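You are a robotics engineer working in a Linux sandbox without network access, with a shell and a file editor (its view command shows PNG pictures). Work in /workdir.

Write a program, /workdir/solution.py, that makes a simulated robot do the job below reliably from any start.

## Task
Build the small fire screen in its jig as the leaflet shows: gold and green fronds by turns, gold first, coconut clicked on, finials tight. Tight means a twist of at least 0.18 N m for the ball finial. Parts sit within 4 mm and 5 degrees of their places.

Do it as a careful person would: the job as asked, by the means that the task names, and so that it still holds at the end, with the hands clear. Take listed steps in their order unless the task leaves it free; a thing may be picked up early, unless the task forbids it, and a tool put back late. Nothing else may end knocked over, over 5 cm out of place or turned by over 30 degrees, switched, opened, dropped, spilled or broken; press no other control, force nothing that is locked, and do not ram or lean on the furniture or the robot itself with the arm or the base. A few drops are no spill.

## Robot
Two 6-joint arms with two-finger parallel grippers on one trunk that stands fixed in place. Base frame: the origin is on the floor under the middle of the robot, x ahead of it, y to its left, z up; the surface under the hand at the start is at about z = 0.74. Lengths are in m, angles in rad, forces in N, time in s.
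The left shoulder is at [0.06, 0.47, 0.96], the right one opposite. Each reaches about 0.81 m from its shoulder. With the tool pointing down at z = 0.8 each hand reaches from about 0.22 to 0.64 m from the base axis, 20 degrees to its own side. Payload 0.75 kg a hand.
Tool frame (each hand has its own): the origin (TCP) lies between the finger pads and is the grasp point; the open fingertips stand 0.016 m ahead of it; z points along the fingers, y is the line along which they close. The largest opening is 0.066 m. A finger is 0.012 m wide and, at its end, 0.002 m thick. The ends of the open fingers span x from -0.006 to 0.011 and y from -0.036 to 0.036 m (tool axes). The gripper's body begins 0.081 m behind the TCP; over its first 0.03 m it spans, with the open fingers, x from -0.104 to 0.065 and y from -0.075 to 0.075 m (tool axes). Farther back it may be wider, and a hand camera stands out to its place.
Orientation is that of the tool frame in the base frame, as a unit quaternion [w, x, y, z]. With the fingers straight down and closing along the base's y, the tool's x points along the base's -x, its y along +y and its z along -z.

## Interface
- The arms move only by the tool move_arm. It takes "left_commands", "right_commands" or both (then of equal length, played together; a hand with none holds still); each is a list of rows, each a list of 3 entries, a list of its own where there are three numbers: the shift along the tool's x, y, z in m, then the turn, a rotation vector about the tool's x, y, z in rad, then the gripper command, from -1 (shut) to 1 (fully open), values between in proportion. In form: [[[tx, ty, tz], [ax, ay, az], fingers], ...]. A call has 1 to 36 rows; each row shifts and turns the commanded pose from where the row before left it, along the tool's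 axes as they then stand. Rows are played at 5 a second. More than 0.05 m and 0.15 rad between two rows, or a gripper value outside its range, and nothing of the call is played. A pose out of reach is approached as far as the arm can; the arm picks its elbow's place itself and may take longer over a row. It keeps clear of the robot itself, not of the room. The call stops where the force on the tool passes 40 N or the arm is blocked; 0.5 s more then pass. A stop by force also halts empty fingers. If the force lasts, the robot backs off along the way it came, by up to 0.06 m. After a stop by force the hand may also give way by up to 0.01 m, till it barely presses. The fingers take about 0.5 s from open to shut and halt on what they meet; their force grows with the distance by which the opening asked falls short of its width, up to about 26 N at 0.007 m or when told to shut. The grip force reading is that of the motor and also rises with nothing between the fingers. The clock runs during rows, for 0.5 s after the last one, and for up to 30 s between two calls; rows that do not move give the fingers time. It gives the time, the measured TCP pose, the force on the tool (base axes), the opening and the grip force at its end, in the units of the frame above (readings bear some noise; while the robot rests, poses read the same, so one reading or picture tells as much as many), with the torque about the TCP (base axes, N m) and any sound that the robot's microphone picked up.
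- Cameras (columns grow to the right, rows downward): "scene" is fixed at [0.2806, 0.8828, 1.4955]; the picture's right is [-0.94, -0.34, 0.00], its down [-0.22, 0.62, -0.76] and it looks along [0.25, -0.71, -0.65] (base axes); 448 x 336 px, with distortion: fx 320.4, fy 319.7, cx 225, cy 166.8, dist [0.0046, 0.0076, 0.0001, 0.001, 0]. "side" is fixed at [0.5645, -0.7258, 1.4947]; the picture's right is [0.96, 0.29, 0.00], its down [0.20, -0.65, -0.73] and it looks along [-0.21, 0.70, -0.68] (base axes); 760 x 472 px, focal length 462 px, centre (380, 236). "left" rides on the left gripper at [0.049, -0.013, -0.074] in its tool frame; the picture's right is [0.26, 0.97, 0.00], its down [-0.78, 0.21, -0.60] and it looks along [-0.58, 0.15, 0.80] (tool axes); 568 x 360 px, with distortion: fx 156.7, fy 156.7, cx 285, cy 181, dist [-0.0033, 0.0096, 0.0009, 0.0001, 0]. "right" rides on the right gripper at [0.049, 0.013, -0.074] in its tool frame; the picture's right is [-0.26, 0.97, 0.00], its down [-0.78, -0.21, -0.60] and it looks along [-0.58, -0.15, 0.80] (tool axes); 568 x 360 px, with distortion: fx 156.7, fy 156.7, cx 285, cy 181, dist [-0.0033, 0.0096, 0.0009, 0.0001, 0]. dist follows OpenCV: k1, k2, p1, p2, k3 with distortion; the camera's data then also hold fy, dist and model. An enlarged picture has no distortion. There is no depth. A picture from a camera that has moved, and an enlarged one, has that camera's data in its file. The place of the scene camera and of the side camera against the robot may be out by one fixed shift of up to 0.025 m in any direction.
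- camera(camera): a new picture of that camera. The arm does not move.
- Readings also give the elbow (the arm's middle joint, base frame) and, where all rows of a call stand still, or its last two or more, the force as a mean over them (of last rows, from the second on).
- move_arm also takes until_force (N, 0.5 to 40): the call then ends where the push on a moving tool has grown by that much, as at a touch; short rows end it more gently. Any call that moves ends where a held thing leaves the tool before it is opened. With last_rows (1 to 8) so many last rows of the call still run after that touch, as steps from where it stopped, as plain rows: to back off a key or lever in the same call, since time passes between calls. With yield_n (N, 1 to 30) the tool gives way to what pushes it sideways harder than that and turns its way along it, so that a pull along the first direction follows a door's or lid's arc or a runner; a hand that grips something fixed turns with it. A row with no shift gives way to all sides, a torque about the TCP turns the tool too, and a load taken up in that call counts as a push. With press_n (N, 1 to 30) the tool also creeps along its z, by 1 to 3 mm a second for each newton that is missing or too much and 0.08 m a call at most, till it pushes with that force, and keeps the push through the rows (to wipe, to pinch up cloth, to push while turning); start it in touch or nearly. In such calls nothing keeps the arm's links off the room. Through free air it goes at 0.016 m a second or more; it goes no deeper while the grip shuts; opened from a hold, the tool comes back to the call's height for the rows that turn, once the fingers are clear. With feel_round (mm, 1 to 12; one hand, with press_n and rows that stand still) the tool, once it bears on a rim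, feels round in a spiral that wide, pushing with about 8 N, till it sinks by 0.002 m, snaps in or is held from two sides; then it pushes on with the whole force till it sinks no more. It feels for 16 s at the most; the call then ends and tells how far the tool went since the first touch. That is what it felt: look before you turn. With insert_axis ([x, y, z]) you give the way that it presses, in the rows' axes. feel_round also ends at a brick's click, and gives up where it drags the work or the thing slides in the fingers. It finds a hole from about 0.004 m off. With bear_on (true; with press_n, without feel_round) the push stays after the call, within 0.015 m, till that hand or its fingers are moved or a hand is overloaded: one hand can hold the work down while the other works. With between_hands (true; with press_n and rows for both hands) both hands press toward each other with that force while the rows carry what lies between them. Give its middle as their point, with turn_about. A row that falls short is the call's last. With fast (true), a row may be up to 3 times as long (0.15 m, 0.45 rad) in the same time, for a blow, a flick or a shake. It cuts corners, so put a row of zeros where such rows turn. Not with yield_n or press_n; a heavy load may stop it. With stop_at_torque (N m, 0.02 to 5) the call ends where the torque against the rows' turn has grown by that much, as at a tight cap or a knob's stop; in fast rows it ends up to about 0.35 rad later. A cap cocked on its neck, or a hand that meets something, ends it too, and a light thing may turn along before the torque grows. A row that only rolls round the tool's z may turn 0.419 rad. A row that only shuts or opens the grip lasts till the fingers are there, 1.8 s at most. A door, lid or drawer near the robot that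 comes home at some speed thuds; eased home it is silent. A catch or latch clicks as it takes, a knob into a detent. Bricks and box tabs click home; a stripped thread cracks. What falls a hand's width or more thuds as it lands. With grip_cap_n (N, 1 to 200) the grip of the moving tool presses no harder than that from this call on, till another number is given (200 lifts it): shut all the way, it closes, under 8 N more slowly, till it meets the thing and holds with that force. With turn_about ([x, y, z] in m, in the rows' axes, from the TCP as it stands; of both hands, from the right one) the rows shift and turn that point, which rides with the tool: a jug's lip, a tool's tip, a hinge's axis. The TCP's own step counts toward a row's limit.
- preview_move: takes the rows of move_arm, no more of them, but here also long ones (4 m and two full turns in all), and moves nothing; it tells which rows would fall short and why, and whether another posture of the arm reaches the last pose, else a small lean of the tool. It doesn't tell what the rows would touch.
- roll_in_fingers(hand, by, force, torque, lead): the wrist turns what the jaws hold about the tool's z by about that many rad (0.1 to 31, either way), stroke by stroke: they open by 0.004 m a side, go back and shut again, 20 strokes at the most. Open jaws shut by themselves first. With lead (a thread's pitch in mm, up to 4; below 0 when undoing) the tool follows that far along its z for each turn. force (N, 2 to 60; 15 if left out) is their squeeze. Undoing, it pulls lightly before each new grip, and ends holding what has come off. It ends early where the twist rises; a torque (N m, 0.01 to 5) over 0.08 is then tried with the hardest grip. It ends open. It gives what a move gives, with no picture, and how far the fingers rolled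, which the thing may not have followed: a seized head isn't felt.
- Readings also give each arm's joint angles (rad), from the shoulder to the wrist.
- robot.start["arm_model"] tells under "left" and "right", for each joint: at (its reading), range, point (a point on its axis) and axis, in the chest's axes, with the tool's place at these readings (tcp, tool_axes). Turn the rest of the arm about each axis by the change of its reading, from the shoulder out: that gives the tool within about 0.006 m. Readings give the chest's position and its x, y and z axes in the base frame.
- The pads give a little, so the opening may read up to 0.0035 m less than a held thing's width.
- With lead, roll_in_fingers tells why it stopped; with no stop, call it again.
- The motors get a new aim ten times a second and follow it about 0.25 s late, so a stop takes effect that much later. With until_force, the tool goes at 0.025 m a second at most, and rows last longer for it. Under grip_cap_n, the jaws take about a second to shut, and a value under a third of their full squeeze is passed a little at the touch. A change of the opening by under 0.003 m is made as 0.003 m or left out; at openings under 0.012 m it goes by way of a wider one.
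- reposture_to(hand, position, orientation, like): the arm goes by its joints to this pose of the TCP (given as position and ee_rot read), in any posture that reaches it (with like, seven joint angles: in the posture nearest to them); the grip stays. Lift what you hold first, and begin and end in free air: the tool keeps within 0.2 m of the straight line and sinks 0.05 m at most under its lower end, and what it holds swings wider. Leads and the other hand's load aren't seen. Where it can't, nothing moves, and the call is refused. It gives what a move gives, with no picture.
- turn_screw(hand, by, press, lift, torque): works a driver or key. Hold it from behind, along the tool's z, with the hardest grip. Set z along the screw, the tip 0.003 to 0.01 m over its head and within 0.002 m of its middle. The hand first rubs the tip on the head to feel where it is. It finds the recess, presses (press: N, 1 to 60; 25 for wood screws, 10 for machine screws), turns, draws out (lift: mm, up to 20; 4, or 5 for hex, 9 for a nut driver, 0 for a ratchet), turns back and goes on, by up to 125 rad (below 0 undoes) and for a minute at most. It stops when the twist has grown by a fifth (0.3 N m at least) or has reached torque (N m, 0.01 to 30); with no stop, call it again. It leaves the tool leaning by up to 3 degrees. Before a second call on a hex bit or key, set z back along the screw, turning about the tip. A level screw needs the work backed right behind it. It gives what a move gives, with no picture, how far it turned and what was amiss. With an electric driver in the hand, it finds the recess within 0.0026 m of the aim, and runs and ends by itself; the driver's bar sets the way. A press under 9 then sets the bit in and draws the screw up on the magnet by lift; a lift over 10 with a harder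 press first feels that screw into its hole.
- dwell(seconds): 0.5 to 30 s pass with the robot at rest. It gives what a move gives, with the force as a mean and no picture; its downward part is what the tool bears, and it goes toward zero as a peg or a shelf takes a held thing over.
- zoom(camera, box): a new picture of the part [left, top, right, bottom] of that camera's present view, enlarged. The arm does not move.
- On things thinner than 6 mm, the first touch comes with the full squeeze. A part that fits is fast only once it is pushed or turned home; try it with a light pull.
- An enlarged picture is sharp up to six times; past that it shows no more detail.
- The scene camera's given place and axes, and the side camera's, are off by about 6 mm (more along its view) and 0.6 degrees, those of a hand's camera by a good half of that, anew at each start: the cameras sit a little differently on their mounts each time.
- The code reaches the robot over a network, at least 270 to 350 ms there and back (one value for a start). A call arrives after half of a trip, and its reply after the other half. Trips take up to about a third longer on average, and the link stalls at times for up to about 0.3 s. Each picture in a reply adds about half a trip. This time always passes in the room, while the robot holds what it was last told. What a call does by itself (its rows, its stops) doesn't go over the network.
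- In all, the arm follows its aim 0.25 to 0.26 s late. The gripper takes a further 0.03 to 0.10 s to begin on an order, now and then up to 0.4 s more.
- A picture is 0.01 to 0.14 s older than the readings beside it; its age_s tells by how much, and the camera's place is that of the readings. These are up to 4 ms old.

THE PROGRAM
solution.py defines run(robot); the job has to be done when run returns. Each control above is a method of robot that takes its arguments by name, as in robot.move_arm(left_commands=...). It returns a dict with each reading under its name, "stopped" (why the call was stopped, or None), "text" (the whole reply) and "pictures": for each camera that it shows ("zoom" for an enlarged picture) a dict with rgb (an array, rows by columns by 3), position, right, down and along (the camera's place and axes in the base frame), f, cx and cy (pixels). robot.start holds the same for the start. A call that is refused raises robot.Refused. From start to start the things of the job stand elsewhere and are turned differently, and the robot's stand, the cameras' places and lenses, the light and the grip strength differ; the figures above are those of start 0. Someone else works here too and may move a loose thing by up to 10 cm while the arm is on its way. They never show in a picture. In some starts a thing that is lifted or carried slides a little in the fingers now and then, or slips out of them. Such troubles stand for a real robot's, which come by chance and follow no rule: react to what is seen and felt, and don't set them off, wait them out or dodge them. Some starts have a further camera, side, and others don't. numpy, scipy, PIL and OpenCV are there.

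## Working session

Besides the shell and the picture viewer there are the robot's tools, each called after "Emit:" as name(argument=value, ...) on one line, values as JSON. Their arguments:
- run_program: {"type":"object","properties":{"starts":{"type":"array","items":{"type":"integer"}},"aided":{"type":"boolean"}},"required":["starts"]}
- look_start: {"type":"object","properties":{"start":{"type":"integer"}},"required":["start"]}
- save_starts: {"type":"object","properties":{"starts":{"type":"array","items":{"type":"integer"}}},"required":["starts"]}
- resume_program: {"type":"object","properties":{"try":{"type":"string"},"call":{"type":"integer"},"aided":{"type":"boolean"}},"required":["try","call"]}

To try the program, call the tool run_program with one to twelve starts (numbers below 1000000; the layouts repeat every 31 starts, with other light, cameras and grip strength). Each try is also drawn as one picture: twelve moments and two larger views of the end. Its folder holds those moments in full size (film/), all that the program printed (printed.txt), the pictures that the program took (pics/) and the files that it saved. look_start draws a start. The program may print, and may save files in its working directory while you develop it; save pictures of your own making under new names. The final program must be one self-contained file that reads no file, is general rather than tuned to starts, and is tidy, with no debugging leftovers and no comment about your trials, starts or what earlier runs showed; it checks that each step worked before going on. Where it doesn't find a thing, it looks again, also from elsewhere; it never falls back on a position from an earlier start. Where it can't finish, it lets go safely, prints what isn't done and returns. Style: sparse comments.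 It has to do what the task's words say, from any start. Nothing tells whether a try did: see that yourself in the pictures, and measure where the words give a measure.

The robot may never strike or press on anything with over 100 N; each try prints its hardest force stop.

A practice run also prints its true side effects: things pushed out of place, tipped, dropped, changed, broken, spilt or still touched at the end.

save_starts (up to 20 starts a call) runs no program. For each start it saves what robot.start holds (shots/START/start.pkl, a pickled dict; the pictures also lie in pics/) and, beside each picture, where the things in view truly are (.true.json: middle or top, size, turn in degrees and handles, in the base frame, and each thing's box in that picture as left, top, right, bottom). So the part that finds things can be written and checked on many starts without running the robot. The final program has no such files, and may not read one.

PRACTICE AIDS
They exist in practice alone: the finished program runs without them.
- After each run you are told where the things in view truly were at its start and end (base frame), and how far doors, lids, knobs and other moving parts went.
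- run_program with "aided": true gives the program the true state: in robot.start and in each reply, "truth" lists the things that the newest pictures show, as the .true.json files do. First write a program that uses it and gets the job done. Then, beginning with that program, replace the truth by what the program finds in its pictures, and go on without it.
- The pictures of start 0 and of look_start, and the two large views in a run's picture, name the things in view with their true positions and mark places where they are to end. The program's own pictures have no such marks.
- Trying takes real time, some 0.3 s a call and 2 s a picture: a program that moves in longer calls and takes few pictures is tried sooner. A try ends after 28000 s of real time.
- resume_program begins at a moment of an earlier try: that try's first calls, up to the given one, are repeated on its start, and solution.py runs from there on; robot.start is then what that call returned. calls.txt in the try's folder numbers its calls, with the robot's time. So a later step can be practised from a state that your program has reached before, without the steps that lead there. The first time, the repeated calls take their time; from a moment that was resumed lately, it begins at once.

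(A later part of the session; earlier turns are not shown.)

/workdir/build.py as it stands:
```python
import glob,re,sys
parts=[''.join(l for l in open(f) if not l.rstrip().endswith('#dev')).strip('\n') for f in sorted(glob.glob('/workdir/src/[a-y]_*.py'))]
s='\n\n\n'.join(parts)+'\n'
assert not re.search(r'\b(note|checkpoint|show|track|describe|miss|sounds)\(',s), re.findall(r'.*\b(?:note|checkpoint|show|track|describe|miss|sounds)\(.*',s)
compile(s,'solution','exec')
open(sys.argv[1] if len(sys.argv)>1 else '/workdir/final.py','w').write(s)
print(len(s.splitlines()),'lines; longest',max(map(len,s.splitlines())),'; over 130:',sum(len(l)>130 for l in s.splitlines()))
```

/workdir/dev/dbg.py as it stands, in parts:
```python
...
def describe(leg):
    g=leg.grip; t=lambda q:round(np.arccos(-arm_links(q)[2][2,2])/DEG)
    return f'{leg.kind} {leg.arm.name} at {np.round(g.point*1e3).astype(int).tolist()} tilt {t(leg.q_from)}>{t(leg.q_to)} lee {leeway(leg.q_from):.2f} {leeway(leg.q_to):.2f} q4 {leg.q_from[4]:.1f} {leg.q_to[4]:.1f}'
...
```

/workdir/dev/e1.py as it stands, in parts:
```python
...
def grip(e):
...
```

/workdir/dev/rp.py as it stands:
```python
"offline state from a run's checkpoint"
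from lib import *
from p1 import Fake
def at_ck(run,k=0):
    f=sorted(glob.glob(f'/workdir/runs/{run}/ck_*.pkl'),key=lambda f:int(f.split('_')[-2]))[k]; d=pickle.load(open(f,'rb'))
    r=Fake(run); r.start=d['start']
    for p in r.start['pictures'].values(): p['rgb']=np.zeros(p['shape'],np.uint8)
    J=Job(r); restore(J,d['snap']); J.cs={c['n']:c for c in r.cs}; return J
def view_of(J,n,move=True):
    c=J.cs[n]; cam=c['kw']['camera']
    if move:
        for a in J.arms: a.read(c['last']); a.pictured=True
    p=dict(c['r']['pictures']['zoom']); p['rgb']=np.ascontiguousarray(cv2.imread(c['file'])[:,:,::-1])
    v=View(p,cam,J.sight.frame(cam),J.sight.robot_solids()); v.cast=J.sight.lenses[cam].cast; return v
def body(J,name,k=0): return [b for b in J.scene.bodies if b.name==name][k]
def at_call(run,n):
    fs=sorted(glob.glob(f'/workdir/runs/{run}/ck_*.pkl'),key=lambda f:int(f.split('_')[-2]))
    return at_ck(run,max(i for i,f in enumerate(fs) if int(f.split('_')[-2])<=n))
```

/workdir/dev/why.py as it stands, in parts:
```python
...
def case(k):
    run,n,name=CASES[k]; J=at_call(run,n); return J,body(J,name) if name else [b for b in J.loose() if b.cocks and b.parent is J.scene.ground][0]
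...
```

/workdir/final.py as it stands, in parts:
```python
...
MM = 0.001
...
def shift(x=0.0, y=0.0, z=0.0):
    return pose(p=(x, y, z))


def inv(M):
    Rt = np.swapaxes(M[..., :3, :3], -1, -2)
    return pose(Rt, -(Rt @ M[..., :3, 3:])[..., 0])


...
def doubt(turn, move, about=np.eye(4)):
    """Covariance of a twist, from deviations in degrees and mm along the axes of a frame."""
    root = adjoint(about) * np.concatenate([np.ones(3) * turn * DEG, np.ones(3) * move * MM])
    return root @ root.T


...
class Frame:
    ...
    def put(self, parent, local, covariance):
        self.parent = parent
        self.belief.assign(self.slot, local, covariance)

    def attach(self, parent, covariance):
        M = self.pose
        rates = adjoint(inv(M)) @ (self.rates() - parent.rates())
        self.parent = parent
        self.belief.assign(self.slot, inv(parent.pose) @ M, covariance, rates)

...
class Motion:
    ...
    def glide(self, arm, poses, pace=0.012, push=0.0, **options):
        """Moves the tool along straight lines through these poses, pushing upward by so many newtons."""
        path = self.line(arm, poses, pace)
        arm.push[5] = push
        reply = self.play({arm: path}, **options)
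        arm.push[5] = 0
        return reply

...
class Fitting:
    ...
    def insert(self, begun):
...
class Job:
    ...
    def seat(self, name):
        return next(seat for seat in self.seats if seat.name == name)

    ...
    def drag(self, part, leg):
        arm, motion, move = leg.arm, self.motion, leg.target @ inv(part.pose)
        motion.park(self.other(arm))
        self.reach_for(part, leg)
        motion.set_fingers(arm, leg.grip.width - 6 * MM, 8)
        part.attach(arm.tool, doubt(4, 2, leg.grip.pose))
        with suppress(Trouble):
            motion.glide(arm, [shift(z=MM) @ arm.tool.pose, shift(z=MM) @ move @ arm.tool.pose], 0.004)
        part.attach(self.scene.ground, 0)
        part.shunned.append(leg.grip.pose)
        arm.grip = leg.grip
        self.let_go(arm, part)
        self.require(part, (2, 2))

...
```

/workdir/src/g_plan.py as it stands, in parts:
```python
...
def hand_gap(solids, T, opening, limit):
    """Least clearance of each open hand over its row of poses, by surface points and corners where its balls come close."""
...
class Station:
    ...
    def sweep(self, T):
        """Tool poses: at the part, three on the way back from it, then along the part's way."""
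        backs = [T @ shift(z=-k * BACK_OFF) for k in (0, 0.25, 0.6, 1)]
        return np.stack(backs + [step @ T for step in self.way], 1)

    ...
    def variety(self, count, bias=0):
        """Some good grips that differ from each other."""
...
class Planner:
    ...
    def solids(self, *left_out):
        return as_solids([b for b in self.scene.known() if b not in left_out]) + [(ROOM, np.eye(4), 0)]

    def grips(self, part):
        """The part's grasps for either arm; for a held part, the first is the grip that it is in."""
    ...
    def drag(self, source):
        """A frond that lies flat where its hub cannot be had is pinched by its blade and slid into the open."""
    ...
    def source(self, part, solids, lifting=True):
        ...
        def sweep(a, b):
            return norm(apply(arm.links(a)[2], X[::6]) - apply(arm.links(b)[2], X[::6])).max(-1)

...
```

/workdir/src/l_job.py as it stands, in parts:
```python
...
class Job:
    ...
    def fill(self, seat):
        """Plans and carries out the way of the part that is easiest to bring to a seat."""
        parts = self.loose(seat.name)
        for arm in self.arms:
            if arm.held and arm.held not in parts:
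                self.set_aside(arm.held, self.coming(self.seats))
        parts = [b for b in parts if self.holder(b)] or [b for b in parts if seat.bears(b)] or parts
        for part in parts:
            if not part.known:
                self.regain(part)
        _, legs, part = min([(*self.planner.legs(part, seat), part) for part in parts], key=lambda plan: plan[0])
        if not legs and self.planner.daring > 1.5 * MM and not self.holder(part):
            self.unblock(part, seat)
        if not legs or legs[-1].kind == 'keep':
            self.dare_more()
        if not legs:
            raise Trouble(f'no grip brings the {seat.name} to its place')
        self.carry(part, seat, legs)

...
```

```bash
cd /workdir && sed -i "s/if not legs or legs\[-1\].kind == 'keep':/if not legs or legs[-1].kind != 'fit':/" src/l_job.py; cd dev; (timeout 70 python -u p5.py $(cat /tmp/w177) "drooping green" 2>&1 | grep -av "glide\|level\|misfit" | cut -c1-200 | head -20) & timeout 60 python -u p5.py $(cat /tmp/w180) "rising gold" 2>&1 | grep -a plan | cut -c1-250 > /tmp/o2; wait; cat /tmp/o2
```

```text
plan drooping green frond [inf inf 60.] ['drag right at [-11, -47, -32] tilt 15>15 lee 0.21 0.18 q4 1.2 1.1']
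travel right 3 21 [-0.  0. -0.]mm [ 0.  0. -0.]deg [ 0.41  0.93  0.9   0.26  1.27 -1.36]
plan drooping green frond [   inf 113.83  60.  ] ['drag right at [-11, -47, -32] tilt 12>12 lee 0.20 0.18 q4 1.2 1.2']
travel right 2 7 [-0.  0. -0.]mm [ 0.  0. -0.]deg [ 0.43  0.95  0.85  0.21  1.3  -1.32]
plan drooping green frond [ 79.17 101.71  60.  ] ['drag right at [-10, -42, -21] tilt 9>9 lee 0.27 0.14 q4 1.1 1.3']
travel right 2 5 [-0.  0. -0.]mm [ 0.  0. -0.]deg [ 0.44  0.87  1.    0.15  1.2  -0.86]
plan rising gold frond [inf inf] []
plan rising gold frond [  inf 99.52] ['hand over left at [-12, 76, 28] tilt 31>15 lee 0.06 0.33 q4 0.7 1.8', 'keep right at [0, 0, 7] tilt 95>34 lee 0.51 0.53 q4 0.8 1.3']
plan rising gold frond [12.85] ['hand over right at [0, 0, 7] tilt 95>95 lee 0.51 0.51 q4 0.8 0.8', 'fit left at [-12, 76, 28] tilt 110>114 lee 0.39 0.33 q4 1.8 1.6']
```

```bash
cd /workdir/dev; cat > t2.py <<'E'
from why import *
J,part=case(4); P=J.planner; P.daring=0; P.rng.random(int(sys.argv[1]))
relay=P.relay; got=[]
def r(*a): o=relay(*a); got.append(o); return o
P.relay=r
for k in range(2):
    src=P.source(part,P.solids(part)); g=src.variety(50); print('feasible',Counter((round(float(w)*1e3),bool(f)) for w,f in zip(src.grips.width[g],src.grips.firm[g])),src.way[-1][:3,3])
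    legs=P.drag(src); 
    if not legs: break
    a,b=got[-1][1]; print([describe(l)[:40] for l in (a,b)],b.grip.width,((a.target-part.pose)[:3,3]*1e3).round())
    print(' clear',hand_gap(src.solids,src.sweep((a.target@b.grip.pose)[None]),np.array([b.grip.width+.007]),.011))
    part.put(J.scene.ground,a.target,0); P.legs(part,J.seat(part.name))
E
python t2.py 1 > /tmp/o1 2>&1 & python t2.py 2 2>&1 | cut -c1-230; wait; cut -c1-230 /tmp/o1
```

```text
feasible Counter() [0.01 0.   0.07]
feasible Counter() [0.01 0.   0.07]
['drag right at [-11, -47, -32] tilt 15>16', 'fit right at [0, 0, 4] tilt 10>65 lee 0.'] 0.008 [55.  9.  0.]
 clear [0.01]
plan drooping green frond [  inf 32.54] ['hand over right at [0, 0, 4] tilt 5>95 lee 0.29 0.67 q4 1.1 1.3', 'keep left at [-11, -50, -43] tilt 82>30 lee 0.57 0.69 q4 0.8 0.9']
feasible Counter({(14, False): 29, (8, True): 21}) [0.   0.   0.03]
['drag right at [-10, -42, -21] tilt 7>7 l', 'fit right at [0, 0, 4] tilt 8>99 lee 0.3'] 0.008 [ -2. -29.   0.]
 clear [0.01]
plan drooping green frond [ inf 32.8] ['hand over right at [0, 0, 4] tilt 6>58 lee 0.31 0.58 q4 1.1 1.1', 'keep left at [-11, -50, -43] tilt 37>94 lee 0.66 0.74 q4 0.9 1.0']
```

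```bash
cd /workdir && cat > dev/t2.py <<'E'
import sys; sys.path.insert(0,'/workdir/dev'); from ed import sub
sub('l_job','''        part.attach(arm.tool, doubt(4, 2, leg.grip.pose))
        with suppress(Trouble):
            motion.glide(arm, [shift(z=MM) @ arm.tool.pose, shift(z=MM) @ move @ arm.tool.pose], 0.004)
        part.attach(self.scene.ground, 0)
        part.shunned.append(leg.grip.pose)
        arm.grip = leg.grip
''','''        T, arm.grip = shift(z=MM) @ arm.tool.pose, leg.grip
        with suppress(Trouble):
            motion.glide(arm, [T, move @ T], 0.004)
        part.put(self.scene.ground, arm.tool.pose @ inv(T) @ part.pose, doubt(3, 2, leg.grip.pose))
        part.shunned.append(leg.grip.pose)
''')
E
python dev/t2.py; python build.py; cd dev; timeout 100 python -u p5.py $(cat /tmp/w177) "drooping green" 2>&1 | grep -av "glide\|level\|misfit\|travel" | cut -c1-200 | head; cat cfg.py; cat ../solution.py
```

```text
2990 lines; longest 130 ; over 130: 0
plan drooping green frond [inf inf 60.] ['drag right at [-11, -47, -32] tilt 15>15 lee 0.21 0.18 q4 1.2 1.1']
plan drooping green frond [  inf 32.32] ['hand over right at [0, 0, 4] tilt 18>75 lee 0.19 0.67 q4 1.3 0.9', 'keep left at [-11, -50, -43] tilt 26>39 lee 0.58 0.60 q4 1.2 1.3']
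grip drooping green frond 8.0 8.0
grip drooping green frond 5.0 5.0
plan drooping green frond [12.92] ['hand over left at [-11, -50, -43] tilt 26>55 lee 0.58 0.73 q4 1.2 0.9', 'fit right at [0, 0, 7] tilt 88>42 lee 0.52 0.39 q4 0.7 0.6']
grip drooping green frond 20.8 20.8
019_177@10 [0.54 0.07] drgr:R>LkR(32s) sim 120 cpu 32
def go(J,r,ck):
    try: J.assemble() if J.scene.jig.found else J.build()
    except Trouble as t: r.log('TROUBLE',t)
    J.wind_up(); r.log('END',[s.name for s in J.seats if not s.part][:1])
import sys
sys.path.insert(0,'/workdir/dev')
from main import run
```

```bash
cd /workdir && rm -rf dev/src_020 && cp -r src dev/src_020 && pgrep -af "python" | head; df -h /workdir | tail -1
```

```text
/dev/vda        252G   15G   68G  18% /
```

Emit:
run_program(starts=[190,194,195,198,199,200,202,203,204,205,209,215])

```text
start 190: the program ran to its end; ended at 2491 s after 1374 calls; force stops 2, the hardest at 40 N; side effects: none; picture: runs/020_start190/film.png
truly, at the start (base frame, m): socketed copper rail middle [0.439, 0.06, 0.796], turned -90.0 degrees; plain copper rail middle [0.37, 0.06, 0.782], turned -90.0 degrees; arched foot middle [0.419, -0.487, 0.787], turned 111.0 degrees; copper upright middle [0.564, -0.342, 0.875], turned -89.0 degrees; arched foot middle [0.43, -0.399, 0.805], turned -89.0 degrees; copper upright middle [0.615, -0.397, 0.875], turned -89.0 degrees; brass mesh panel middle [0.586, 0.548, 0.859], turned 10.0 degrees; palm trunk middle [0.623, 0.251, 0.761], turned 141.0 degrees; drooping gold frond middle [0.648, 0.319, 0.813], turned -90.0 degrees; arching gold frond middle [0.583, 0.343, 0.799], turned -90.0 degrees; rising gold frond middle [0.512, 0.347, 0.794], turned -90.0 degrees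; upright gold frond middle [0.447, 0.329, 0.816], turned -90.0 degrees; drooping green frond middle [0.637, -0.202, 0.813], turned -91.0 degrees; arching green frond middle [0.571, -0.224, 0.799], turned -91.0 degrees; rising green frond middle [0.5, -0.226, 0.794], turned -91.0 degrees; upright green frond middle [0.436, -0.206, 0.816], turned -91.0 degrees
truly, at the end (base frame, m): socketed copper rail middle [0.564, 0.06, 0.814], turned -90.0 degrees; plain copper rail middle [0.584, 0.06, 1.026], turned -90.0 degrees; arched foot middle [0.585, -0.1, 0.797], turned 90.0 degrees; copper upright middle [0.584, -0.1, 0.936], turned -111.0 degrees; arched foot middle [0.585, 0.22, 0.797], turned 90.0 degrees; copper upright middle [0.585, 0.22, 0.936], turned -46.0 degrees; brass mesh panel middle [0.584, 0.06, 0.917], turned -90.0 degrees; palm trunk middle [0.542, -0.013, 0.894], turned -90.0 degrees; drooping gold frond middle [0.54, 0.029, 0.885], turned -90.0 degrees; arching gold frond middle [0.544, 0.052, 0.922], turned -90.0 degrees; rising gold frond middle [0.54, 0.055, 0.968], turned -90.0 degrees; upright gold frond middle [0.545, 0.037, 1.005], turned -94.0 degrees; drooping green frond middle [0.54, -0.023, 0.893], turned -90.0 degrees; arching green frond middle [0.543, -0.045, 0.931], turned -90.0 degrees; rising green frond middle [0.539, -0.047, 0.978], turned -92.0 degrees; upright green frond middle [0.544, -0.031, 1.012], turned -90.0 degrees
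the arching green frond has moved
a move was stopped: the rising gold frond slipped out
the upright is not where it was expected
the upright is not where it was expected
the hand is blocked at the plain rail
a move was stopped: the plain rail slipped out
the hand is blocked at the plain rail
a move was stopped: stopped in row 6 (right hand): the force on the tool passed its limit at 40 N (the readings are from after the stop); the commanded pose is now the measured one
a move was stopped: stopped in row 7 (right hand): the force on the tool passed its limit at 40 N (the readings are from after the stop); the commanded pose is now the measured one
the hand is blocked at the finial
The fire screen is built.

start 194: the program ran to its end; ended at 2105 s after 1131 calls; force stops 0; side effects: none; picture: runs/020_start194/film.png
truly, at the start (base frame, m): socketed copper rail middle [0.389, 0.11, 0.796], turned -90.0 degrees; plain copper rail middle [0.32, 0.11, 0.782], turned -90.0 degrees; arched foot middle [0.337, -0.27, 0.757], turned -90.0 degrees; copper upright middle [0.53, -0.315, 0.875], turned -90.0 degrees; arched foot middle [0.424, -0.452, 0.787], turned 115.0 degrees; copper upright middle [0.58, -0.37, 0.875], turned -90.0 degrees; brass mesh panel middle [0.467, 0.569, 0.859], turned 2.0 degrees; palm trunk middle [0.508, 0.123, 0.761], turned -96.0 degrees; drooping gold frond middle [0.591, 0.382, 0.813], turned -87.0 degrees; arching gold frond middle [0.524, 0.402, 0.799], turned -87.0 degrees; rising gold frond middle [0.453, 0.402, 0.794], turned -87.0 degrees; upright gold frond middle [0.39, 0.38, 0.816], turned -87.0 degrees; drooping green frond middle [0.603, -0.145, 0.813], turned -88.0 degrees; arching green frond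 middle [0.538, -0.171, 0.799], turned -88.0 degrees; rising green frond middle [0.467, -0.177, 0.794], turned -88.0 degrees; upright green frond middle [0.402, -0.16, 0.816], turned -89.0 degrees
truly, at the end (base frame, m): socketed copper rail middle [0.514, 0.11, 0.814], turned -90.0 degrees; plain copper rail middle [0.535, 0.11, 1.026], turned 90.0 degrees; arched foot middle [0.535, -0.05, 0.797], turned 90.0 degrees; copper upright middle [0.535, 0.27, 0.936], turned -172.0 degrees; arched foot middle [0.535, 0.27, 0.797], turned 90.0 degrees; copper upright middle [0.534, -0.051, 0.936], turned -129.0 degrees; brass mesh panel middle [0.535, 0.111, 0.918], turned -90.0 degrees; palm trunk middle [0.493, 0.037, 0.894], turned -90.0 degrees; drooping gold frond middle [0.491, 0.079, 0.885], turned -90.0 degrees; arching gold frond middle [0.494, 0.102, 0.922], turned -90.0 degrees; rising gold frond middle [0.491, 0.106, 0.968], turned -90.0 degrees; upright gold frond middle [0.496, 0.087, 1.005], turned -94.0 degrees; drooping green frond middle [0.49, 0.027, 0.893], turned -91.0 degrees; arching green frond middle [0.494, 0.005, 0.931], turned -90.0 degrees; rising green frond middle [0.49, 0.003, 0.978], turned -91.0 degrees; upright green frond middle [0.495, 0.019, 1.012], turned -90.0 degrees
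the foot has moved
the arching green frond has moved
The fire screen is built.

start 195: the program ran to its end; ended at 1775 s after 937 calls; force stops 0; side effects: none; picture: runs/020_start195/film.png
truly, at the start (base frame, m): socketed copper rail middle [0.368, 0.226, 0.796], turned -90.0 degrees; plain copper rail middle [0.299, 0.226, 0.782], turned -90.0 degrees; arched foot middle [0.4, -0.242, 0.796], turned -6.0 degrees; copper upright middle [0.584, -0.217, 0.875], turned -97.0 degrees; arched foot middle [0.526, -0.305, 0.787], turned -97.0 degrees; copper upright middle [0.626, -0.278, 0.875], turned -97.0 degrees; brass mesh panel middle [0.56, 0.703, 0.859], turned 0.0 degrees; palm trunk middle [0.523, 0.408, 0.761], turned -139.0 degrees; drooping gold frond middle [0.599, 0.511, 0.813], turned -85.0 degrees; arching gold frond middle [0.532, 0.528, 0.799], turned -85.0 degrees; rising gold frond middle [0.461, 0.525, 0.794], turned -85.0 degrees; upright gold frond middle [0.399, 0.501, 0.816], turned -85.0 degrees; drooping green frond middle [0.594, -0.047, 0.813], turned -89.0 degrees; arching green frond middle [0.53, -0.071, 0.799], turned -89.0 degrees; rising green frond middle [0.459, -0.076, 0.794], turned -89.0 degrees; upright green frond middle [0.394, -0.058, 0.816], turned -89.0 degrees
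truly, at the end (base frame, m): socketed copper rail middle [0.513, 0.21, 0.814], turned -90.0 degrees; plain copper rail middle [0.534, 0.21, 1.026], turned 90.0 degrees; arched foot middle [0.535, 0.37, 0.797], turned -90.0 degrees; copper upright middle [0.535, 0.37, 0.935], turned -24.0 degrees; arched foot middle [0.535, 0.05, 0.797], turned -90.0 degrees; copper upright middle [0.534, 0.05, 0.935], turned -86.0 degrees; brass mesh panel middle [0.535, 0.21, 0.917], turned -90.0 degrees; palm trunk middle [0.493, 0.138, 0.894], turned -90.0 degrees; drooping gold frond middle [0.49, 0.179, 0.885], turned -90.0 degrees; arching gold frond middle [0.494, 0.203, 0.922], turned -90.0 degrees; rising gold frond middle [0.491, 0.206, 0.968], turned -90.0 degrees; upright gold frond middle [0.496, 0.187, 1.005], turned -94.0 degrees; drooping green frond middle [0.491, 0.128, 0.893], turned -89.0 degrees; arching green frond middle [0.494, 0.105, 0.931], turned -90.0 degrees; rising green frond middle [0.489, 0.103, 0.978], turned -92.0 degrees; upright green frond middle [0.495, 0.119, 1.012], turned -90.0 degrees
The fire screen is built.

start 198: the program ran to its end; ended at 2030 s after 1078 calls; force stops 0; side effects: none; picture: runs/020_start198/film.png
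truly, at the start (base frame, m): socketed copper rail middle [0.384, 0.126, 0.796], turned -92.0 degrees; plain copper rail middle [0.315, 0.128, 0.782], turned -92.0 degrees; arched foot middle [0.597, -0.424, 0.787], turned -101.0 degrees; copper upright middle [0.53, -0.315, 0.875], turned -90.0 degrees; arched foot middle [0.396, -0.485, 0.752], turned -161.0 degrees; copper upright middle [0.58, -0.37, 0.875], turned -90.0 degrees; brass mesh panel middle [0.506, 0.608, 0.859], turned 0.0 degrees; palm trunk middle [0.372, 0.515, 0.75], turned 123.0 degrees; drooping gold frond middle [0.609, 0.381, 0.813], turned -88.0 degrees; arching gold frond middle [0.543, 0.402, 0.799], turned -88.0 degrees; rising gold frond middle [0.472, 0.402, 0.794], turned -88.0 degrees; upright gold frond middle [0.408, 0.381, 0.816], turned -87.0 degrees; drooping green frond middle [0.642, -0.139, 0.813], turned -79.0 degrees; arching green frond middle [0.582, -0.174, 0.799], turned -79.0 degrees; rising green frond middle [0.513, -0.191, 0.794], turned -79.0 degrees; upright green frond middle [0.446, -0.185, 0.816], turned -79.0 degrees
truly, at the end (base frame, m): socketed copper rail middle [0.514, 0.11, 0.814], turned -90.0 degrees; plain copper rail middle [0.535, 0.11, 1.026], turned 90.0 degrees; arched foot middle [0.535, 0.27, 0.797], turned 90.0 degrees; copper upright middle [0.535, 0.27, 0.935], turned -46.0 degrees; arched foot middle [0.535, -0.05, 0.797], turned 90.0 degrees; copper upright middle [0.534, -0.05, 0.935], turned -92.0 degrees; brass mesh panel middle [0.535, 0.11, 0.917], turned -90.0 degrees; palm trunk middle [0.493, 0.037, 0.894], turned -90.0 degrees; drooping gold frond middle [0.491, 0.079, 0.885], turned -90.0 degrees; arching gold frond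 middle [0.494, 0.102, 0.922], turned -90.0 degrees; rising gold frond middle [0.492, 0.105, 0.968], turned -91.0 degrees; upright gold frond middle [0.496, 0.087, 1.005], turned -94.0 degrees; drooping green frond middle [0.49, 0.027, 0.893], turned -90.0 degrees; arching green frond middle [0.493, 0.005, 0.931], turned -91.0 degrees; rising green frond middle [0.49, 0.003, 0.978], turned -91.0 degrees; upright green frond middle [0.495, 0.019, 1.012], turned -90.0 degrees
a move was stopped: the plain rail slipped out
the hand is blocked at the plain rail
The fire screen is built.

start 199: the program ran to its end; ended at 2151 s after 1162 calls; force stops 0; side effects: none; picture: runs/020_start199/film.png
truly, at the start (base frame, m): socketed copper rail middle [0.374, 0.159, 0.796], turned -91.0 degrees; plain copper rail middle [0.306, 0.16, 0.782], turned -91.0 degrees; arched foot middle [0.725, -0.332, 0.796], turned -96.0 degrees; copper upright middle [0.574, -0.293, 0.875], turned -85.0 degrees; arched foot middle [0.479, -0.452, 0.755], turned -64.0 degrees; copper upright middle [0.628, -0.343, 0.875], turned -85.0 degrees; brass mesh panel middle [0.443, 0.626, 0.859], turned 1.0 degrees; palm trunk middle [0.485, 0.196, 0.759], turned 69.0 degrees; drooping gold frond middle [0.596, 0.411, 0.813], turned -92.0 degrees; arching gold frond middle [0.532, 0.437, 0.799], turned -92.0 degrees; rising gold frond middle [0.461, 0.443, 0.794], turned -92.0 degrees; upright gold frond middle [0.396, 0.427, 0.816], turned -92.0 degrees; drooping green frond middle [0.628, -0.131, 0.813], turned -94.0 degrees; arching green frond middle [0.562, -0.151, 0.799], turned -94.0 degrees; rising green frond middle [0.491, -0.15, 0.794], turned -94.0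 degrees; upright green frond middle [0.427, -0.128, 0.816], turned -94.0 degrees
truly, at the end (base frame, m): socketed copper rail middle [0.514, 0.16, 0.814], turned -90.0 degrees; plain copper rail middle [0.535, 0.16, 1.026], turned 90.0 degrees; arched foot middle [0.535, 0.0, 0.797], turned -90.0 degrees; copper upright middle [0.535, 0.0, 0.935], turned -107.0 degrees; arched foot middle [0.535, 0.32, 0.797], turned 90.0 degrees; copper upright middle [0.535, 0.32, 0.935], turned 109.0 degrees; brass mesh panel middle [0.535, 0.16, 0.917], turned -90.0 degrees; palm trunk middle [0.493, 0.087, 0.894], turned -90.0 degrees; drooping gold frond middle [0.491, 0.129, 0.885], turned -90.0 degrees; arching gold frond middle [0.494, 0.152, 0.922], turned -90.0 degrees; rising gold frond middle [0.491, 0.155, 0.969], turned -90.0 degrees; upright gold frond middle [0.495, 0.137, 1.005], turned -92.0 degrees; drooping green frond middle [0.49, 0.077, 0.893], turned -90.0 degrees; arching green frond middle [0.494, 0.055, 0.931], turned -90.0 degrees; rising green frond middle [0.489, 0.053, 0.978], turned -92.0 degrees; upright green frond middle [0.496, 0.069, 1.012], turned -90.0 degrees
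no grip brings the foot to its place
no grip brings the foot to its place
no grip brings the foot to its place
the foot has moved
a move was stopped: the drooping gold frond slipped out
no grip brings the drooping gold frond to its place
no grip brings the drooping gold frond to its place
The fire screen is built.

start 200: the program ran to its end; ended at 2456 s after 1318 calls; force stops 0; side effects: none; picture: runs/020_start200/film.png
truly, at the start (base frame, m): socketed copper rail middle [0.439, 0.06, 0.796], turned -90.0 degrees; plain copper rail middle [0.37, 0.06, 0.782], turned -90.0 degrees; arched foot middle [0.54, -0.503, 0.787], turned -87.0 degrees; copper upright middle [0.604, -0.366, 0.875], turned -88.0 degrees; arched foot middle [0.404, -0.402, 0.796], turned 53.0 degrees; copper upright middle [0.655, -0.42, 0.875], turned -88.0 degrees; brass mesh panel middle [0.512, 0.519, 0.859], turned -3.0 degrees; palm trunk middle [0.539, 0.169, 0.762], turned -75.0 degrees; drooping gold frond middle [0.639, 0.319, 0.813], turned -91.0 degrees; arching gold frond middle [0.575, 0.345, 0.799], turned -91.0 degrees; rising gold frond middle [0.504, 0.35, 0.794], turned -91.0 degrees; upright gold frond middle [0.439, 0.334, 0.816], turned -91.0 degrees; drooping green frond middle [0.719, -0.207, 0.813], turned -90.0 degrees; arching green frond middle [0.653, -0.231, 0.799], turned -90.0 degrees; rising green frond middle [0.582, -0.234, 0.794], turned -90.0 degrees; upright green frond middle [0.518, -0.216, 0.816], turned -90.0 degrees
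truly, at the end (base frame, m): socketed copper rail middle [0.564, 0.06, 0.814], turned -90.0 degrees; plain copper rail middle [0.585, 0.06, 1.026], turned -90.0 degrees; arched foot middle [0.585, -0.1, 0.797], turned -90.0 degrees; copper upright middle [0.584, -0.1, 0.935], turned -118.0 degrees; arched foot middle [0.585, 0.22, 0.797], turned -90.0 degrees; copper upright middle [0.585, 0.22, 0.936], turned -111.0 degrees; brass mesh panel middle [0.585, 0.06, 0.917], turned -90.0 degrees; palm trunk middle [0.542, -0.012, 0.894], turned -90.0 degrees; drooping gold frond middle [0.54, 0.029, 0.885], turned -90.0 degrees; arching gold frond middle [0.543, 0.053, 0.922], turned -90.0 degrees; rising gold frond middle [0.54, 0.056, 0.968], turned -90.0 degrees; upright gold frond middle [0.543, 0.037, 1.005], turned -92.0 degrees; drooping green frond middle [0.54, -0.023, 0.893], turned -90.0 degrees; arching green frond middle [0.543, -0.045, 0.931], turned -90.0 degrees; rising green frond middle [0.536, -0.047, 0.978], turned -94.0 degrees; upright green frond middle [0.544, -0.031, 1.012], turned -90.0 degrees
the hand is blocked at the plain rail
the hand is blocked at the plain rail
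the plain rail has moved
The fire screen is built.

start 202: the program ran to its end; ended at 1902 s after 1046 calls; force stops 0; side effects: none; picture: runs/020_start202/film.png
truly, at the start (base frame, m): socketed copper rail middle [0.389, 0.21, 0.796], turned -90.0 degrees; plain copper rail middle [0.32, 0.21, 0.782], turned -90.0 degrees; arched foot middle [0.572, -0.369, 0.796], turned 161.0 degrees; copper upright middle [0.605, -0.259, 0.875], turned -105.0 degrees; arched foot middle [0.404, -0.17, 0.767], turned 64.0 degrees; copper upright middle [0.639, -0.325, 0.875], turned -105.0 degrees; brass mesh panel middle [0.447, 0.692, 0.859], turned 15.0 degrees; palm trunk middle [0.585, 0.352, 0.762], turned 52.0 degrees; drooping gold frond middle [0.601, 0.493, 0.813], turned -86.0 degrees; arching gold frond middle [0.535, 0.513, 0.799], turned -86.0 degrees; rising gold frond middle [0.463, 0.512, 0.794], turned -86.0 degrees; upright gold frond middle [0.4, 0.49, 0.816], turned -86.0 degrees; drooping green frond middle [0.635, -0.064, 0.813], turned -92.0 degrees; arching green frond middle [0.569, -0.086, 0.799], turned -92.0 degrees; rising green frond middle [0.498, -0.087, 0.794], turned -92.0 degrees; upright green frond middle [0.434, -0.067, 0.816], turned -92.0 degrees
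truly, at the end (base frame, m): socketed copper rail middle [0.513, 0.21, 0.814], turned -90.0 degrees; plain copper rail middle [0.534, 0.21, 1.026], turned 90.0 degrees; arched foot middle [0.535, 0.05, 0.797], turned -90.0 degrees; copper upright middle [0.534, 0.05, 0.936], turned -133.0 degrees; arched foot middle [0.535, 0.37, 0.797], turned 90.0 degrees; copper upright middle [0.534, 0.37, 0.936], turned -51.0 degrees; brass mesh panel middle [0.534, 0.211, 0.917], turned -90.0 degrees; palm trunk middle [0.492, 0.138, 0.894], turned -90.0 degrees; drooping gold frond middle [0.49, 0.179, 0.885], turned -90.0 degrees; arching gold frond middle [0.494, 0.203, 0.922], turned -90.0 degrees; rising gold frond middle [0.491, 0.206, 0.968], turned -90.0 degrees; upright gold frond middle [0.494, 0.188, 1.005], turned -92.0 degrees; drooping green frond middle [0.49, 0.128, 0.893], turned -90.0 degrees; arching green frond middle [0.493, 0.105, 0.931], turned -90.0 degrees; rising green frond middle [0.489, 0.103, 0.978], turned -92.0 degrees; upright green frond middle [0.494, 0.119, 1.012], turned -90.0 degrees
the trunk has moved
The fire screen is built.

start 203: the program ran to its end; ended at 2960 s after 1507 calls; force stops 0; side effects: none; picture: runs/020_start203/film.png
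truly, at the start (base frame, m): socketed copper rail middle [0.373, 0.097, 0.796], turned -87.0 degrees; plain copper rail middle [0.304, 0.094, 0.782], turned -87.0 degrees; arched foot middle [0.626, -0.388, 0.787], turned -155.0 degrees; copper upright middle [0.509, -0.321, 0.875], turned -94.0 degrees; arched foot middle [0.484, -0.469, 0.787], turned 115.0 degrees; copper upright middle [0.555, -0.38, 0.875], turned -94.0 degrees; brass mesh panel middle [0.575, 0.587, 0.859], turned 3.0 degrees; palm trunk middle [0.526, 0.283, 0.761], turned -148.0 degrees; drooping gold frond middle [0.606, 0.366, 0.813], turned -88.0 degrees; arching gold frond middle [0.54, 0.387, 0.799], turned -88.0 degrees; rising gold frond middle [0.469, 0.389, 0.794], turned -88.0 degrees; upright gold frond middle [0.405, 0.369, 0.816], turned -88.0 degrees; drooping green frond middle [0.598, -0.149, 0.813], turned -90.0 degrees; arching green frond middle [0.533, -0.173, 0.799], turned -90.0 degrees; rising green frond middle [0.462, -0.177, 0.794], turned -90.0 degrees; upright green frond middle [0.397, -0.159, 0.816], turned -90.0 degrees
truly, at the end (base frame, m): socketed copper rail middle [0.513, 0.11, 0.814], turned -90.0 degrees; plain copper rail middle [0.535, 0.11, 1.026], turned -90.0 degrees; arched foot middle [0.535, -0.05, 0.797], turned 90.0 degrees; copper upright middle [0.535, 0.27, 0.935], turned 14.0 degrees; arched foot middle [0.535, 0.27, 0.797], turned -90.0 degrees; copper upright middle [0.535, -0.05, 0.935], turned -112.0 degrees; brass mesh panel middle [0.535, 0.109, 0.917], turned -90.0 degrees; palm trunk middle [0.493, 0.037, 0.894], turned -90.0 degrees; drooping gold frond middle [0.49, 0.079, 0.885], turned -90.0 degrees; arching gold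 frond middle [0.494, 0.102, 0.922], turned -90.0 degrees; rising gold frond middle [0.491, 0.105, 0.968], turned -90.0 degrees; upright gold frond middle [0.496, 0.087, 1.005], turned -94.0 degrees; drooping green frond middle [0.49, 0.027, 0.893], turned -90.0 degrees; arching green frond middle [0.494, 0.005, 0.931], turned -90.0 degrees; rising green frond middle [0.49, 0.003, 0.978], turned -91.0 degrees; upright green frond middle [0.495, 0.019, 1.012], turned -90.0 degrees
the foot has moved
the trunk has moved
a move was stopped: the drooping green frond slipped out
the drooping green frond has moved
the finial is not screwed down tight
The fire screen is built.

start 204: the program ran to its end; ended at 2181 s after 1115 calls; force stops 0; side effects: none; picture: runs/020_start204/film.png
truly, at the start (base frame, m): socketed copper rail middle [0.37, 0.11, 0.796], turned -88.0 degrees; plain copper rail middle [0.301, 0.107, 0.782], turned -88.0 degrees; arched foot middle [0.452, -0.342, 0.805], turned -59.0 degrees; copper upright middle [0.554, -0.32, 0.875], turned -72.0 degrees; arched foot middle [0.484, -0.434, 0.787], turned 107.0 degrees; copper upright middle [0.619, -0.357, 0.875], turned -72.0 degrees; brass mesh panel middle [0.471, 0.593, 0.859], turned -2.0 degrees; palm trunk middle [0.408, 0.5, 0.769], turned -45.0 degrees; drooping gold frond middle [0.603, 0.405, 0.813], turned -92.0 degrees; arching gold frond middle [0.539, 0.431, 0.799], turned -92.0 degrees; rising gold frond middle [0.468, 0.437, 0.794], turned -92.0 degrees; upright gold frond middle [0.403, 0.421, 0.816], turned -92.0 degrees; drooping green frond middle [0.62, -0.149, 0.813], turned -88.0 degrees; arching green frond middle [0.556, -0.175, 0.799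], turned -88.0 degrees; rising green frond middle [0.485, -0.181, 0.794], turned -88.0 degrees; upright green frond middle [0.42, -0.166, 0.816], turned -88.0 degrees
truly, at the end (base frame, m): socketed copper rail middle [0.514, 0.11, 0.814], turned -90.0 degrees; plain copper rail middle [0.535, 0.11, 1.026], turned 90.0 degrees; arched foot middle [0.535, 0.27, 0.797], turned 90.0 degrees; copper upright middle [0.535, 0.27, 0.936], turned 84.0 degrees; arched foot middle [0.535, -0.05, 0.797], turned 90.0 degrees; copper upright middle [0.534, -0.05, 0.935], turned -91.0 degrees; brass mesh panel middle [0.535, 0.111, 0.917], turned -90.0 degrees; palm trunk middle [0.493, 0.038, 0.894], turned -90.0 degrees; drooping gold frond middle [0.491, 0.079, 0.885], turned -90.0 degrees; arching gold frond middle [0.494, 0.103, 0.922], turned -90.0 degrees; rising gold frond middle [0.491, 0.106, 0.968], turned -90.0 degrees; upright gold frond middle [0.497, 0.087, 1.005], turned -94.0 degrees; drooping green frond middle [0.49, 0.027, 0.893], turned -93.0 degrees; arching green frond middle [0.494, 0.005, 0.931], turned -90.0 degrees; rising green frond middle [0.49, 0.003, 0.978], turned -92.0 degrees; upright green frond middle [0.496, 0.019, 1.012], turned -90.0 degrees
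the coconut is not where it was expected
The fire screen is built.

start 205: the program ran to its end; ended at 1692 s after 986 calls; force stops 0; side effects: fs trunk is still touched; fs trunk does not stay where it was left; picture: runs/020_start205/film.png
truly, at the start (base frame, m): socketed copper rail middle [0.382, 0.116, 0.796], turned -88.0 degrees; plain copper rail middle [0.313, 0.114, 0.782], turned -88.0 degrees; arched foot middle [0.425, -0.329, 0.805], turned -97.0 degrees; copper upright middle [0.559, -0.345, 0.875], turned -97.0 degrees; arched foot middle [0.381, -0.447, 0.796], turned -49.0 degrees; copper upright middle [0.602, -0.406, 0.875], turned -97.0 degrees; brass mesh panel middle [0.463, 0.543, 0.859], turned -2.0 degrees; palm trunk middle [0.487, 0.72, 0.76], turned -81.0 degrees; drooping gold frond middle [0.598, 0.37, 0.813], turned -90.0 degrees; arching gold frond middle [0.533, 0.393, 0.799], turned -90.0 degrees; rising gold frond middle [0.462, 0.397, 0.794], turned -90.0 degrees; upright gold frond middle [0.397, 0.379, 0.816], turned -90.0 degrees; drooping green frond middle [0.622, -0.172, 0.813], turned -97.0 degrees; arching green frond middle [0.555, -0.188, 0.799], turned -97.0 degrees; rising green frond middle [0.484, -0.183, 0.794], turned -97.0 degrees; upright green frond middle [0.422, -0.157, 0.816], turned -97.0 degrees
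truly, at the end (base frame, m): socketed copper rail middle [0.514, 0.11, 0.814], turned -90.0 degrees; plain copper rail middle [0.313, 0.114, 0.782], turned -88.0 degrees; arched foot middle [0.534, 0.27, 0.797], turned 90.0 degrees; copper upright middle [0.559, -0.345, 0.875], turned -97.0 degrees; arched foot middle [0.535, -0.05, 0.797], turned 90.0 degrees; copper upright middle [0.602, -0.406, 0.875], turned -97.0 degrees; brass mesh panel middle [0.463, 0.543, 0.859], turned -2.0 degrees; palm trunk middle [0.382, -0.048, 1.153], turned 1.0 degrees; drooping gold frond middle [0.598, 0.37, 0.813], turned -90.0 degrees; arching gold frond middle [0.533, 0.393, 0.799], turned -90.0 degrees; rising gold frond middle [0.462, 0.397, 0.794], turned -90.0 degrees; upright gold frond middle [0.397, 0.379, 0.816], turned -90.0 degrees; drooping green frond middle [0.622, -0.172, 0.813], turned -97.0 degrees; arching green frond middle [0.555, -0.188, 0.799], turned -97.0 degrees; rising green frond middle [0.484, -0.183, 0.794], turned -97.0 degrees; upright green frond middle [0.422, -0.157, 0.816], turned -97.0 degrees
a move was stopped: stopped in row 4 (right hand): the arm was blocked; the commanded pose is now the measured one
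the trunk does not go in
the trunk does not go in
the trunk does not go in
the trunk does not go in
the trunk does not go in
the trunk does not go in
the trunk does not go in
the trunk does not go in
the trunk does not go in
the trunk does not go in
the trunk does not go in
the trunk does not go in
the trunk does not go in
the trunk does not go in
the trunk does not go in
the trunk does not go in
Not done: trunk, drooping gold frond, drooping green frond, arching gold frond, arching green frond, rising gold frond, rising green frond, upright gold frond, upright green frond, coconut, upright, upright, panel, plain rail, finial, finial

start 209: the program ran to its end; ended at 1877 s after 1037 calls; force stops 0; side effects: none; picture: runs/020_start209/film.png
truly, at the start (base frame, m): socketed copper rail middle [0.389, 0.052, 0.796], turned -90.0 degrees; plain copper rail middle [0.321, 0.052, 0.782], turned -90.0 degrees; arched foot middle [0.753, -0.328, 0.796], turned 74.0 degrees; copper upright middle [0.636, -0.337, 0.875], turned -89.0 degrees; arched foot middle [0.553, -0.441, 0.796], turned -112.0 degrees; copper upright middle [0.687, -0.391, 0.875], turned -89.0 degrees; brass mesh panel middle [0.461, 0.549, 0.859], turned 8.0 degrees; palm trunk middle [0.492, 0.155, 0.763], turned 124.0 degrees; drooping gold frond middle [0.579, 0.342, 0.813], turned -84.0 degrees; arching gold frond middle [0.511, 0.359, 0.799], turned -84.0 degrees; rising gold frond middle [0.44, 0.355, 0.794], turned -84.0 degrees; upright gold frond middle [0.378, 0.33, 0.816], turned -84.0 degrees; drooping green frond middle [0.598, -0.199, 0.813], turned -90.0 degrees; arching green frond middle [0.533, -0.223, 0.799], turned -90.0 degrees; rising green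 frond middle [0.462, -0.227, 0.794], turned -90.0 degrees; upright green frond middle [0.397, -0.209, 0.816], turned -90.0 degrees
truly, at the end (base frame, m): socketed copper rail middle [0.514, 0.06, 0.814], turned -90.0 degrees; plain copper rail middle [0.535, 0.06, 1.026], turned -90.0 degrees; arched foot middle [0.535, -0.1, 0.797], turned 90.0 degrees; copper upright middle [0.535, 0.22, 0.936], turned -159.0 degrees; arched foot middle [0.535, 0.22, 0.797], turned 90.0 degrees; copper upright middle [0.534, -0.1, 0.936], turned -50.0 degrees; brass mesh panel middle [0.535, 0.059, 0.917], turned -90.0 degrees; palm trunk middle [0.493, -0.012, 0.894], turned -90.0 degrees; drooping gold frond middle [0.491, 0.029, 0.885], turned -90.0 degrees; arching gold frond middle [0.494, 0.053, 0.922], turned -90.0 degrees; rising gold frond middle [0.491, 0.056, 0.968], turned -90.0 degrees; upright gold frond middle [0.496, 0.037, 1.005], turned -94.0 degrees; drooping green frond middle [0.49, -0.023, 0.893], turned -90.0 degrees; arching green frond middle [0.494, -0.045, 0.931], turned -90.0 degrees; rising green frond middle [0.49, -0.047, 0.978], turned -92.0 degrees; upright green frond middle [0.495, -0.031, 1.012], turned -90.0 degrees
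no grip brings the foot to its place
no grip brings the foot to its place
no grip brings the foot to its place
the finial is not where it was expected
a move was stopped: the finial slipped out
The fire screen is built.

start 215: the program ran to its end; ended at 2004 s after 1006 calls; force stops 0; side effects: none; picture: runs/020_start215/film.png
truly, at the start (base frame, m): socketed copper rail middle [0.389, 0.06, 0.796], turned -90.0 degrees; plain copper rail middle [0.32, 0.06, 0.782], turned -90.0 degrees; arched foot middle [0.417, -0.451, 0.8], turned 10.0 degrees; copper upright middle [0.503, -0.404, 0.875], turned -90.0 degrees; arched foot middle [0.641, -0.44, 0.787], turned 170.0 degrees; copper upright middle [0.553, -0.459, 0.875], turned -90.0 degrees; brass mesh panel middle [0.462, 0.524, 0.859], turned 13.0 degrees; palm trunk middle [0.511, 0.264, 0.75], turned 112.0 degrees; drooping gold frond middle [0.598, 0.32, 0.813], turned -90.0 degrees; arching gold frond middle [0.533, 0.344, 0.799], turned -90.0 degrees; rising gold frond middle [0.462, 0.347, 0.794], turned -90.0 degrees; upright gold frond middle [0.397, 0.329, 0.816], turned -90.0 degrees; drooping green frond middle [0.649, -0.198, 0.813], turned -88.0 degrees; arching green frond middle [0.585, -0.224, 0.799], turned -88.0 degrees; rising green frond middle [0.514, -0.231, 0.794], turned -88.0 degrees; upright green frond middle [0.449, -0.215, 0.816], turned -88.0 degrees
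truly, at the end (base frame, m): socketed copper rail middle [0.513, 0.06, 0.814], turned -90.0 degrees; plain copper rail middle [0.534, 0.06, 1.026], turned -90.0 degrees; arched foot middle [0.535, 0.22, 0.797], turned 90.0 degrees; copper upright middle [0.534, 0.22, 0.936], turned -36.0 degrees; arched foot middle [0.535, -0.1, 0.797], turned -90.0 degrees; copper upright middle [0.534, -0.1, 0.936], turned -71.0 degrees; brass mesh panel middle [0.534, 0.061, 0.917], turned -90.0 degrees; palm trunk middle [0.492, -0.012, 0.894], turned -90.0 degrees; drooping gold frond middle [0.49, 0.029, 0.885], turned -90.0 degrees; arching gold frond middle [0.493, 0.053, 0.922], turned -90.0 degrees; rising gold frond middle [0.489, 0.056, 0.968], turned -90.0 degrees; upright gold frond middle [0.494, 0.037, 1.005], turned -93.0 degrees; drooping green frond middle [0.489, -0.023, 0.893], turned -90.0 degrees; arching green frond middle [0.493, -0.045, 0.931], turned -90.0 degrees; rising green frond middle [0.489, -0.047, 0.978], turned -91.0 degrees; upright green frond middle [0.494, -0.031, 1.012], turned -90.0 degrees
no grip moves the trunk aside
the fingers missed the trunk
the trunk has moved
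The fire screen is built.
```

```bash
cd /workdir; grep -an "trunk" runs/020_start205/log.txt | head -1 | cut -c1-80; grep -a "=====" runs/020_start205/log.txt | cut -c1-80; n=$(grep -a "===== socketed" runs/020_start205/log.txt | sed 's/^\[\([0-9]*\).*/\1/'); ./lv 20 205 $n $((n+75)) 170 | grep -v "^.* -- " | head -70
```

```text
21:[20 24s c8] find trunk [array([   0.97, 1864.29])] [(1.1, [483, 656, 765]), (
[36 47s c12] ===== survey call 36 MB 256 277
[72 123s c19] ===== foot call 72 MB 195 277
[103 174s c21] ===== foot call 103 MB 195 277
[139 230s c22] ===== socketed rail call 139 MB 218 277
139 ===== socketed rail call 139 MB 218 277
139 plan trunk [10.08 12.62] ['hand over left at [0, 8, 40] tilt 20>54 1.2 0.7', 'fit right at [0, 30, 125] tilt 96>80 1.0 1.1']
142 look trunk [ld] [-0.5 -1.4 -1.7] [-0.3 -0.1 -0.1] trunk:0.93 panel rac:1.00
147 grip trunk 20.6 21.2
148 glide 0 [0.6 -0.5 0.4] [-0.3 -0.4 0.1] [1.2 0.8 -3.7] [0.02 -0.11 -0.06] 
150 look trunk [ld] [0.6 0.6 0.4] [0. -0.2 0.1] trunk:0.94 panel rac:0.98
154 look trunk [lr] [1.3 0.5 0.2] [0. -1.1 2.3] trunk:0.89 rail rack:0.88
157 grip trunk 6.6 7.2
164 look trunk [lrs] [-2. 1.6 0.2] [0.2 0.8 -1.2] trunk:0.90 socketed :0.94
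167 look trunk [lr] [0.9 -1.1 0.1] [-0.3 -0.2 0.2] trunk:0.88 socketed :0.96
171 glide 0 [-1.4 1.9 2.] [-0.4 -0.6 0.6] [0.7 4.7 4.3] [-0.03 -0.02 -0.1] 
171 level 0 24.4
172 glide -3 [-0.2 0.9 6.2] [-0. -0.2 0.2] [-1.6 -2.8 4.] [-0.05 -0.03 0.07] 
172 level 0 24.2
173 glide -5 [-0.1 -1.9 -12.7] [-0.5 1.2 -0.4] [2.6 7.6 -0.5] [0.09 0. -0.06] 
173 level 1 10.7
174 glide -3 [-1.2 -0.8 0.4] [-0.3 0.1 0.1] [-1.5 -4. 2.6] [0.09 0.04 0.09] 
174 level 0 0.6
177 look trunk [lr] [2.2 -0.8 -0.7] [-0.4 -1.1 -1.1] trunk:0.94 socketed :0.99
177 misfit [0.05 3.83 1.56] [2.5 -2.9 0.1] [-0.6 -0.8 -1.2]
178 glide -3 [2.1 -2.6 -0.6] [-0.3 0.3 -0.3] [3.3 8.4 0.7] [-0.03 -0.21 -0.15] 
178 level 0 -0.5
181 look trunk [lr] [0.9 0.3 -0.2] [0.3 -0.6 -0.4] trunk:0.92 socketed :1.00
181 misfit [-1.29 4.17 0.96] [2.4 -3.4 -1.3] [0.1 -0.6 -0.7]
181 misfit [-1.29 4.17 0.96] [2.4 -3.4 -1.3] [0.1 -0.6 -0.7]
182 glide 3 [2. -3.1 -5.7] [-0.4 0.3 -0.5] [2.4 3.6 -2.2] [0.05 -0.15 -0.16] 
183 glide 3 [2.4 -2.4 -11.7] [-0.7 0.6 -0.4] [3.8 7.4 -2.5] [0.05 -0.04 -0.2] 
184 glide 3 [3.1 -1.6 -16.1] [-1.1 0.9 -0.2] [5. 9.9 -4.2] [0. -0.07 -0.18] 
185 glide 3 [3. -2.9 -23.2] [-1.1 1.2 -0.6] [4.5 7.4 -5.7] [0.17 -0.08 0.03] 
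186 glide 3 [2.9 -2.3 -28.9] [-1.4 1.5 -0.5] [5. 9.1 -7.3] [0.11 -0.05 -0.13] 
189 look trunk [lr] [1.7 2. -1.] [0.8 -1.2 -1.3] trunk:0.77 socketed :0.93
191 STOP move_arm stopped in row 4 (right hand): the arm was blocked; the coanded pose is now the measured one
191 misfit [-0.43 5.48 2.22] [0.2 -5.5 -0.4] [-1.6 1.4 -0.6]
192 glide 3 [2.9 -1.8 -7.9] [-0.5 0.4 -0.5] [0.7 2.1 0.1] [0.1 0.17 0.] 
193 glide 3 [2.7 -2. -15.] [-0.8 0.5 -0.5] [1.5 2.2 0.5] [0.09 -0.09 -0.03] 
194 glide 3 [3.1 -2. -19.3] [-0.7 1. -0.8] [1.7 3.6 -1.8] [0.07 0.08 -0.22] 
195 glide 3 [2.7 -2.1 -25.9] [-1.1 1.1 -0.7] [3.6 5.5 -1.5] [0.18 -0.09 -0.16] 
196 glide 3 [2.9 -1.2 -29.] [-1.2 1.4 -0.7] [2.5 3.5 -4.3] [0.12 0.02 -0.13] 
196 TROUBLE a move was stopped: stopped in row 4 (right hand): the arm was blocked; the coanded pose is now the measured one
196 plan trunk [0.52] ['fit right at [2, 30, 127] tilt 76>77 1.0 1.0']
199 look trunk [lr] [2.5 1.7 -0.8] [0.9 -1.1 -0.5] trunk:0.87 socketed :0.94
202 glide -3 [1.4 -1.3 0.] [-0.2 0.3 -0.3] [3.2 4.9 0.] [0.07 0.14 -0.27] 
202 level 0 0.1
205 look trunk [lr] [2.5 -2. -0.1] [-0.5 -0.8 0.2] trunk:0.94 socketed :0.94
205 misfit [1.19 5.27 0.93] [3.4 -4. 1.2] [-0.5 -0.8 -0.]
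206 glide -3 [2.5 -3.4 0.5] [-0.3 0.1 -0.3] [-2.2 -4.6 0.] [0.03 -0.18 -0.22] 
206 level 0 0.6
209 look trunk [lr] [1.8 -0.9 0.] [-0.3 -0.4 0.6] trunk:0.92 socketed :0.94
209 misfit [0.88 6.83 0.84] [4.4 -5.2 0.9] [-0.1 -0.8 0.3]
210 glide -5 [3. -3.7 0.1] [-0.3 0.1 -0.8] [3.8 5.9 0.5] [0.07 -0.02 -0.21] 
210 level 1 0.1
213 look trunk [lr] [1.9 -1.1 -0.4] [-0.4 -0.8 -0.1] trunk:0.90 socketed :0.97
213 misfit [5.22 6.43 1.59] [4.5 -4.6 5.2] [-1.4 -0.5 -0.6]
214 glide -3 [3.1 -3.1 3.2] [-0.8 -0.3 -0.2] [3.4 5.3 0.3] [-0.06 -0.06 -0.24] 
214 level 0 3.7
```

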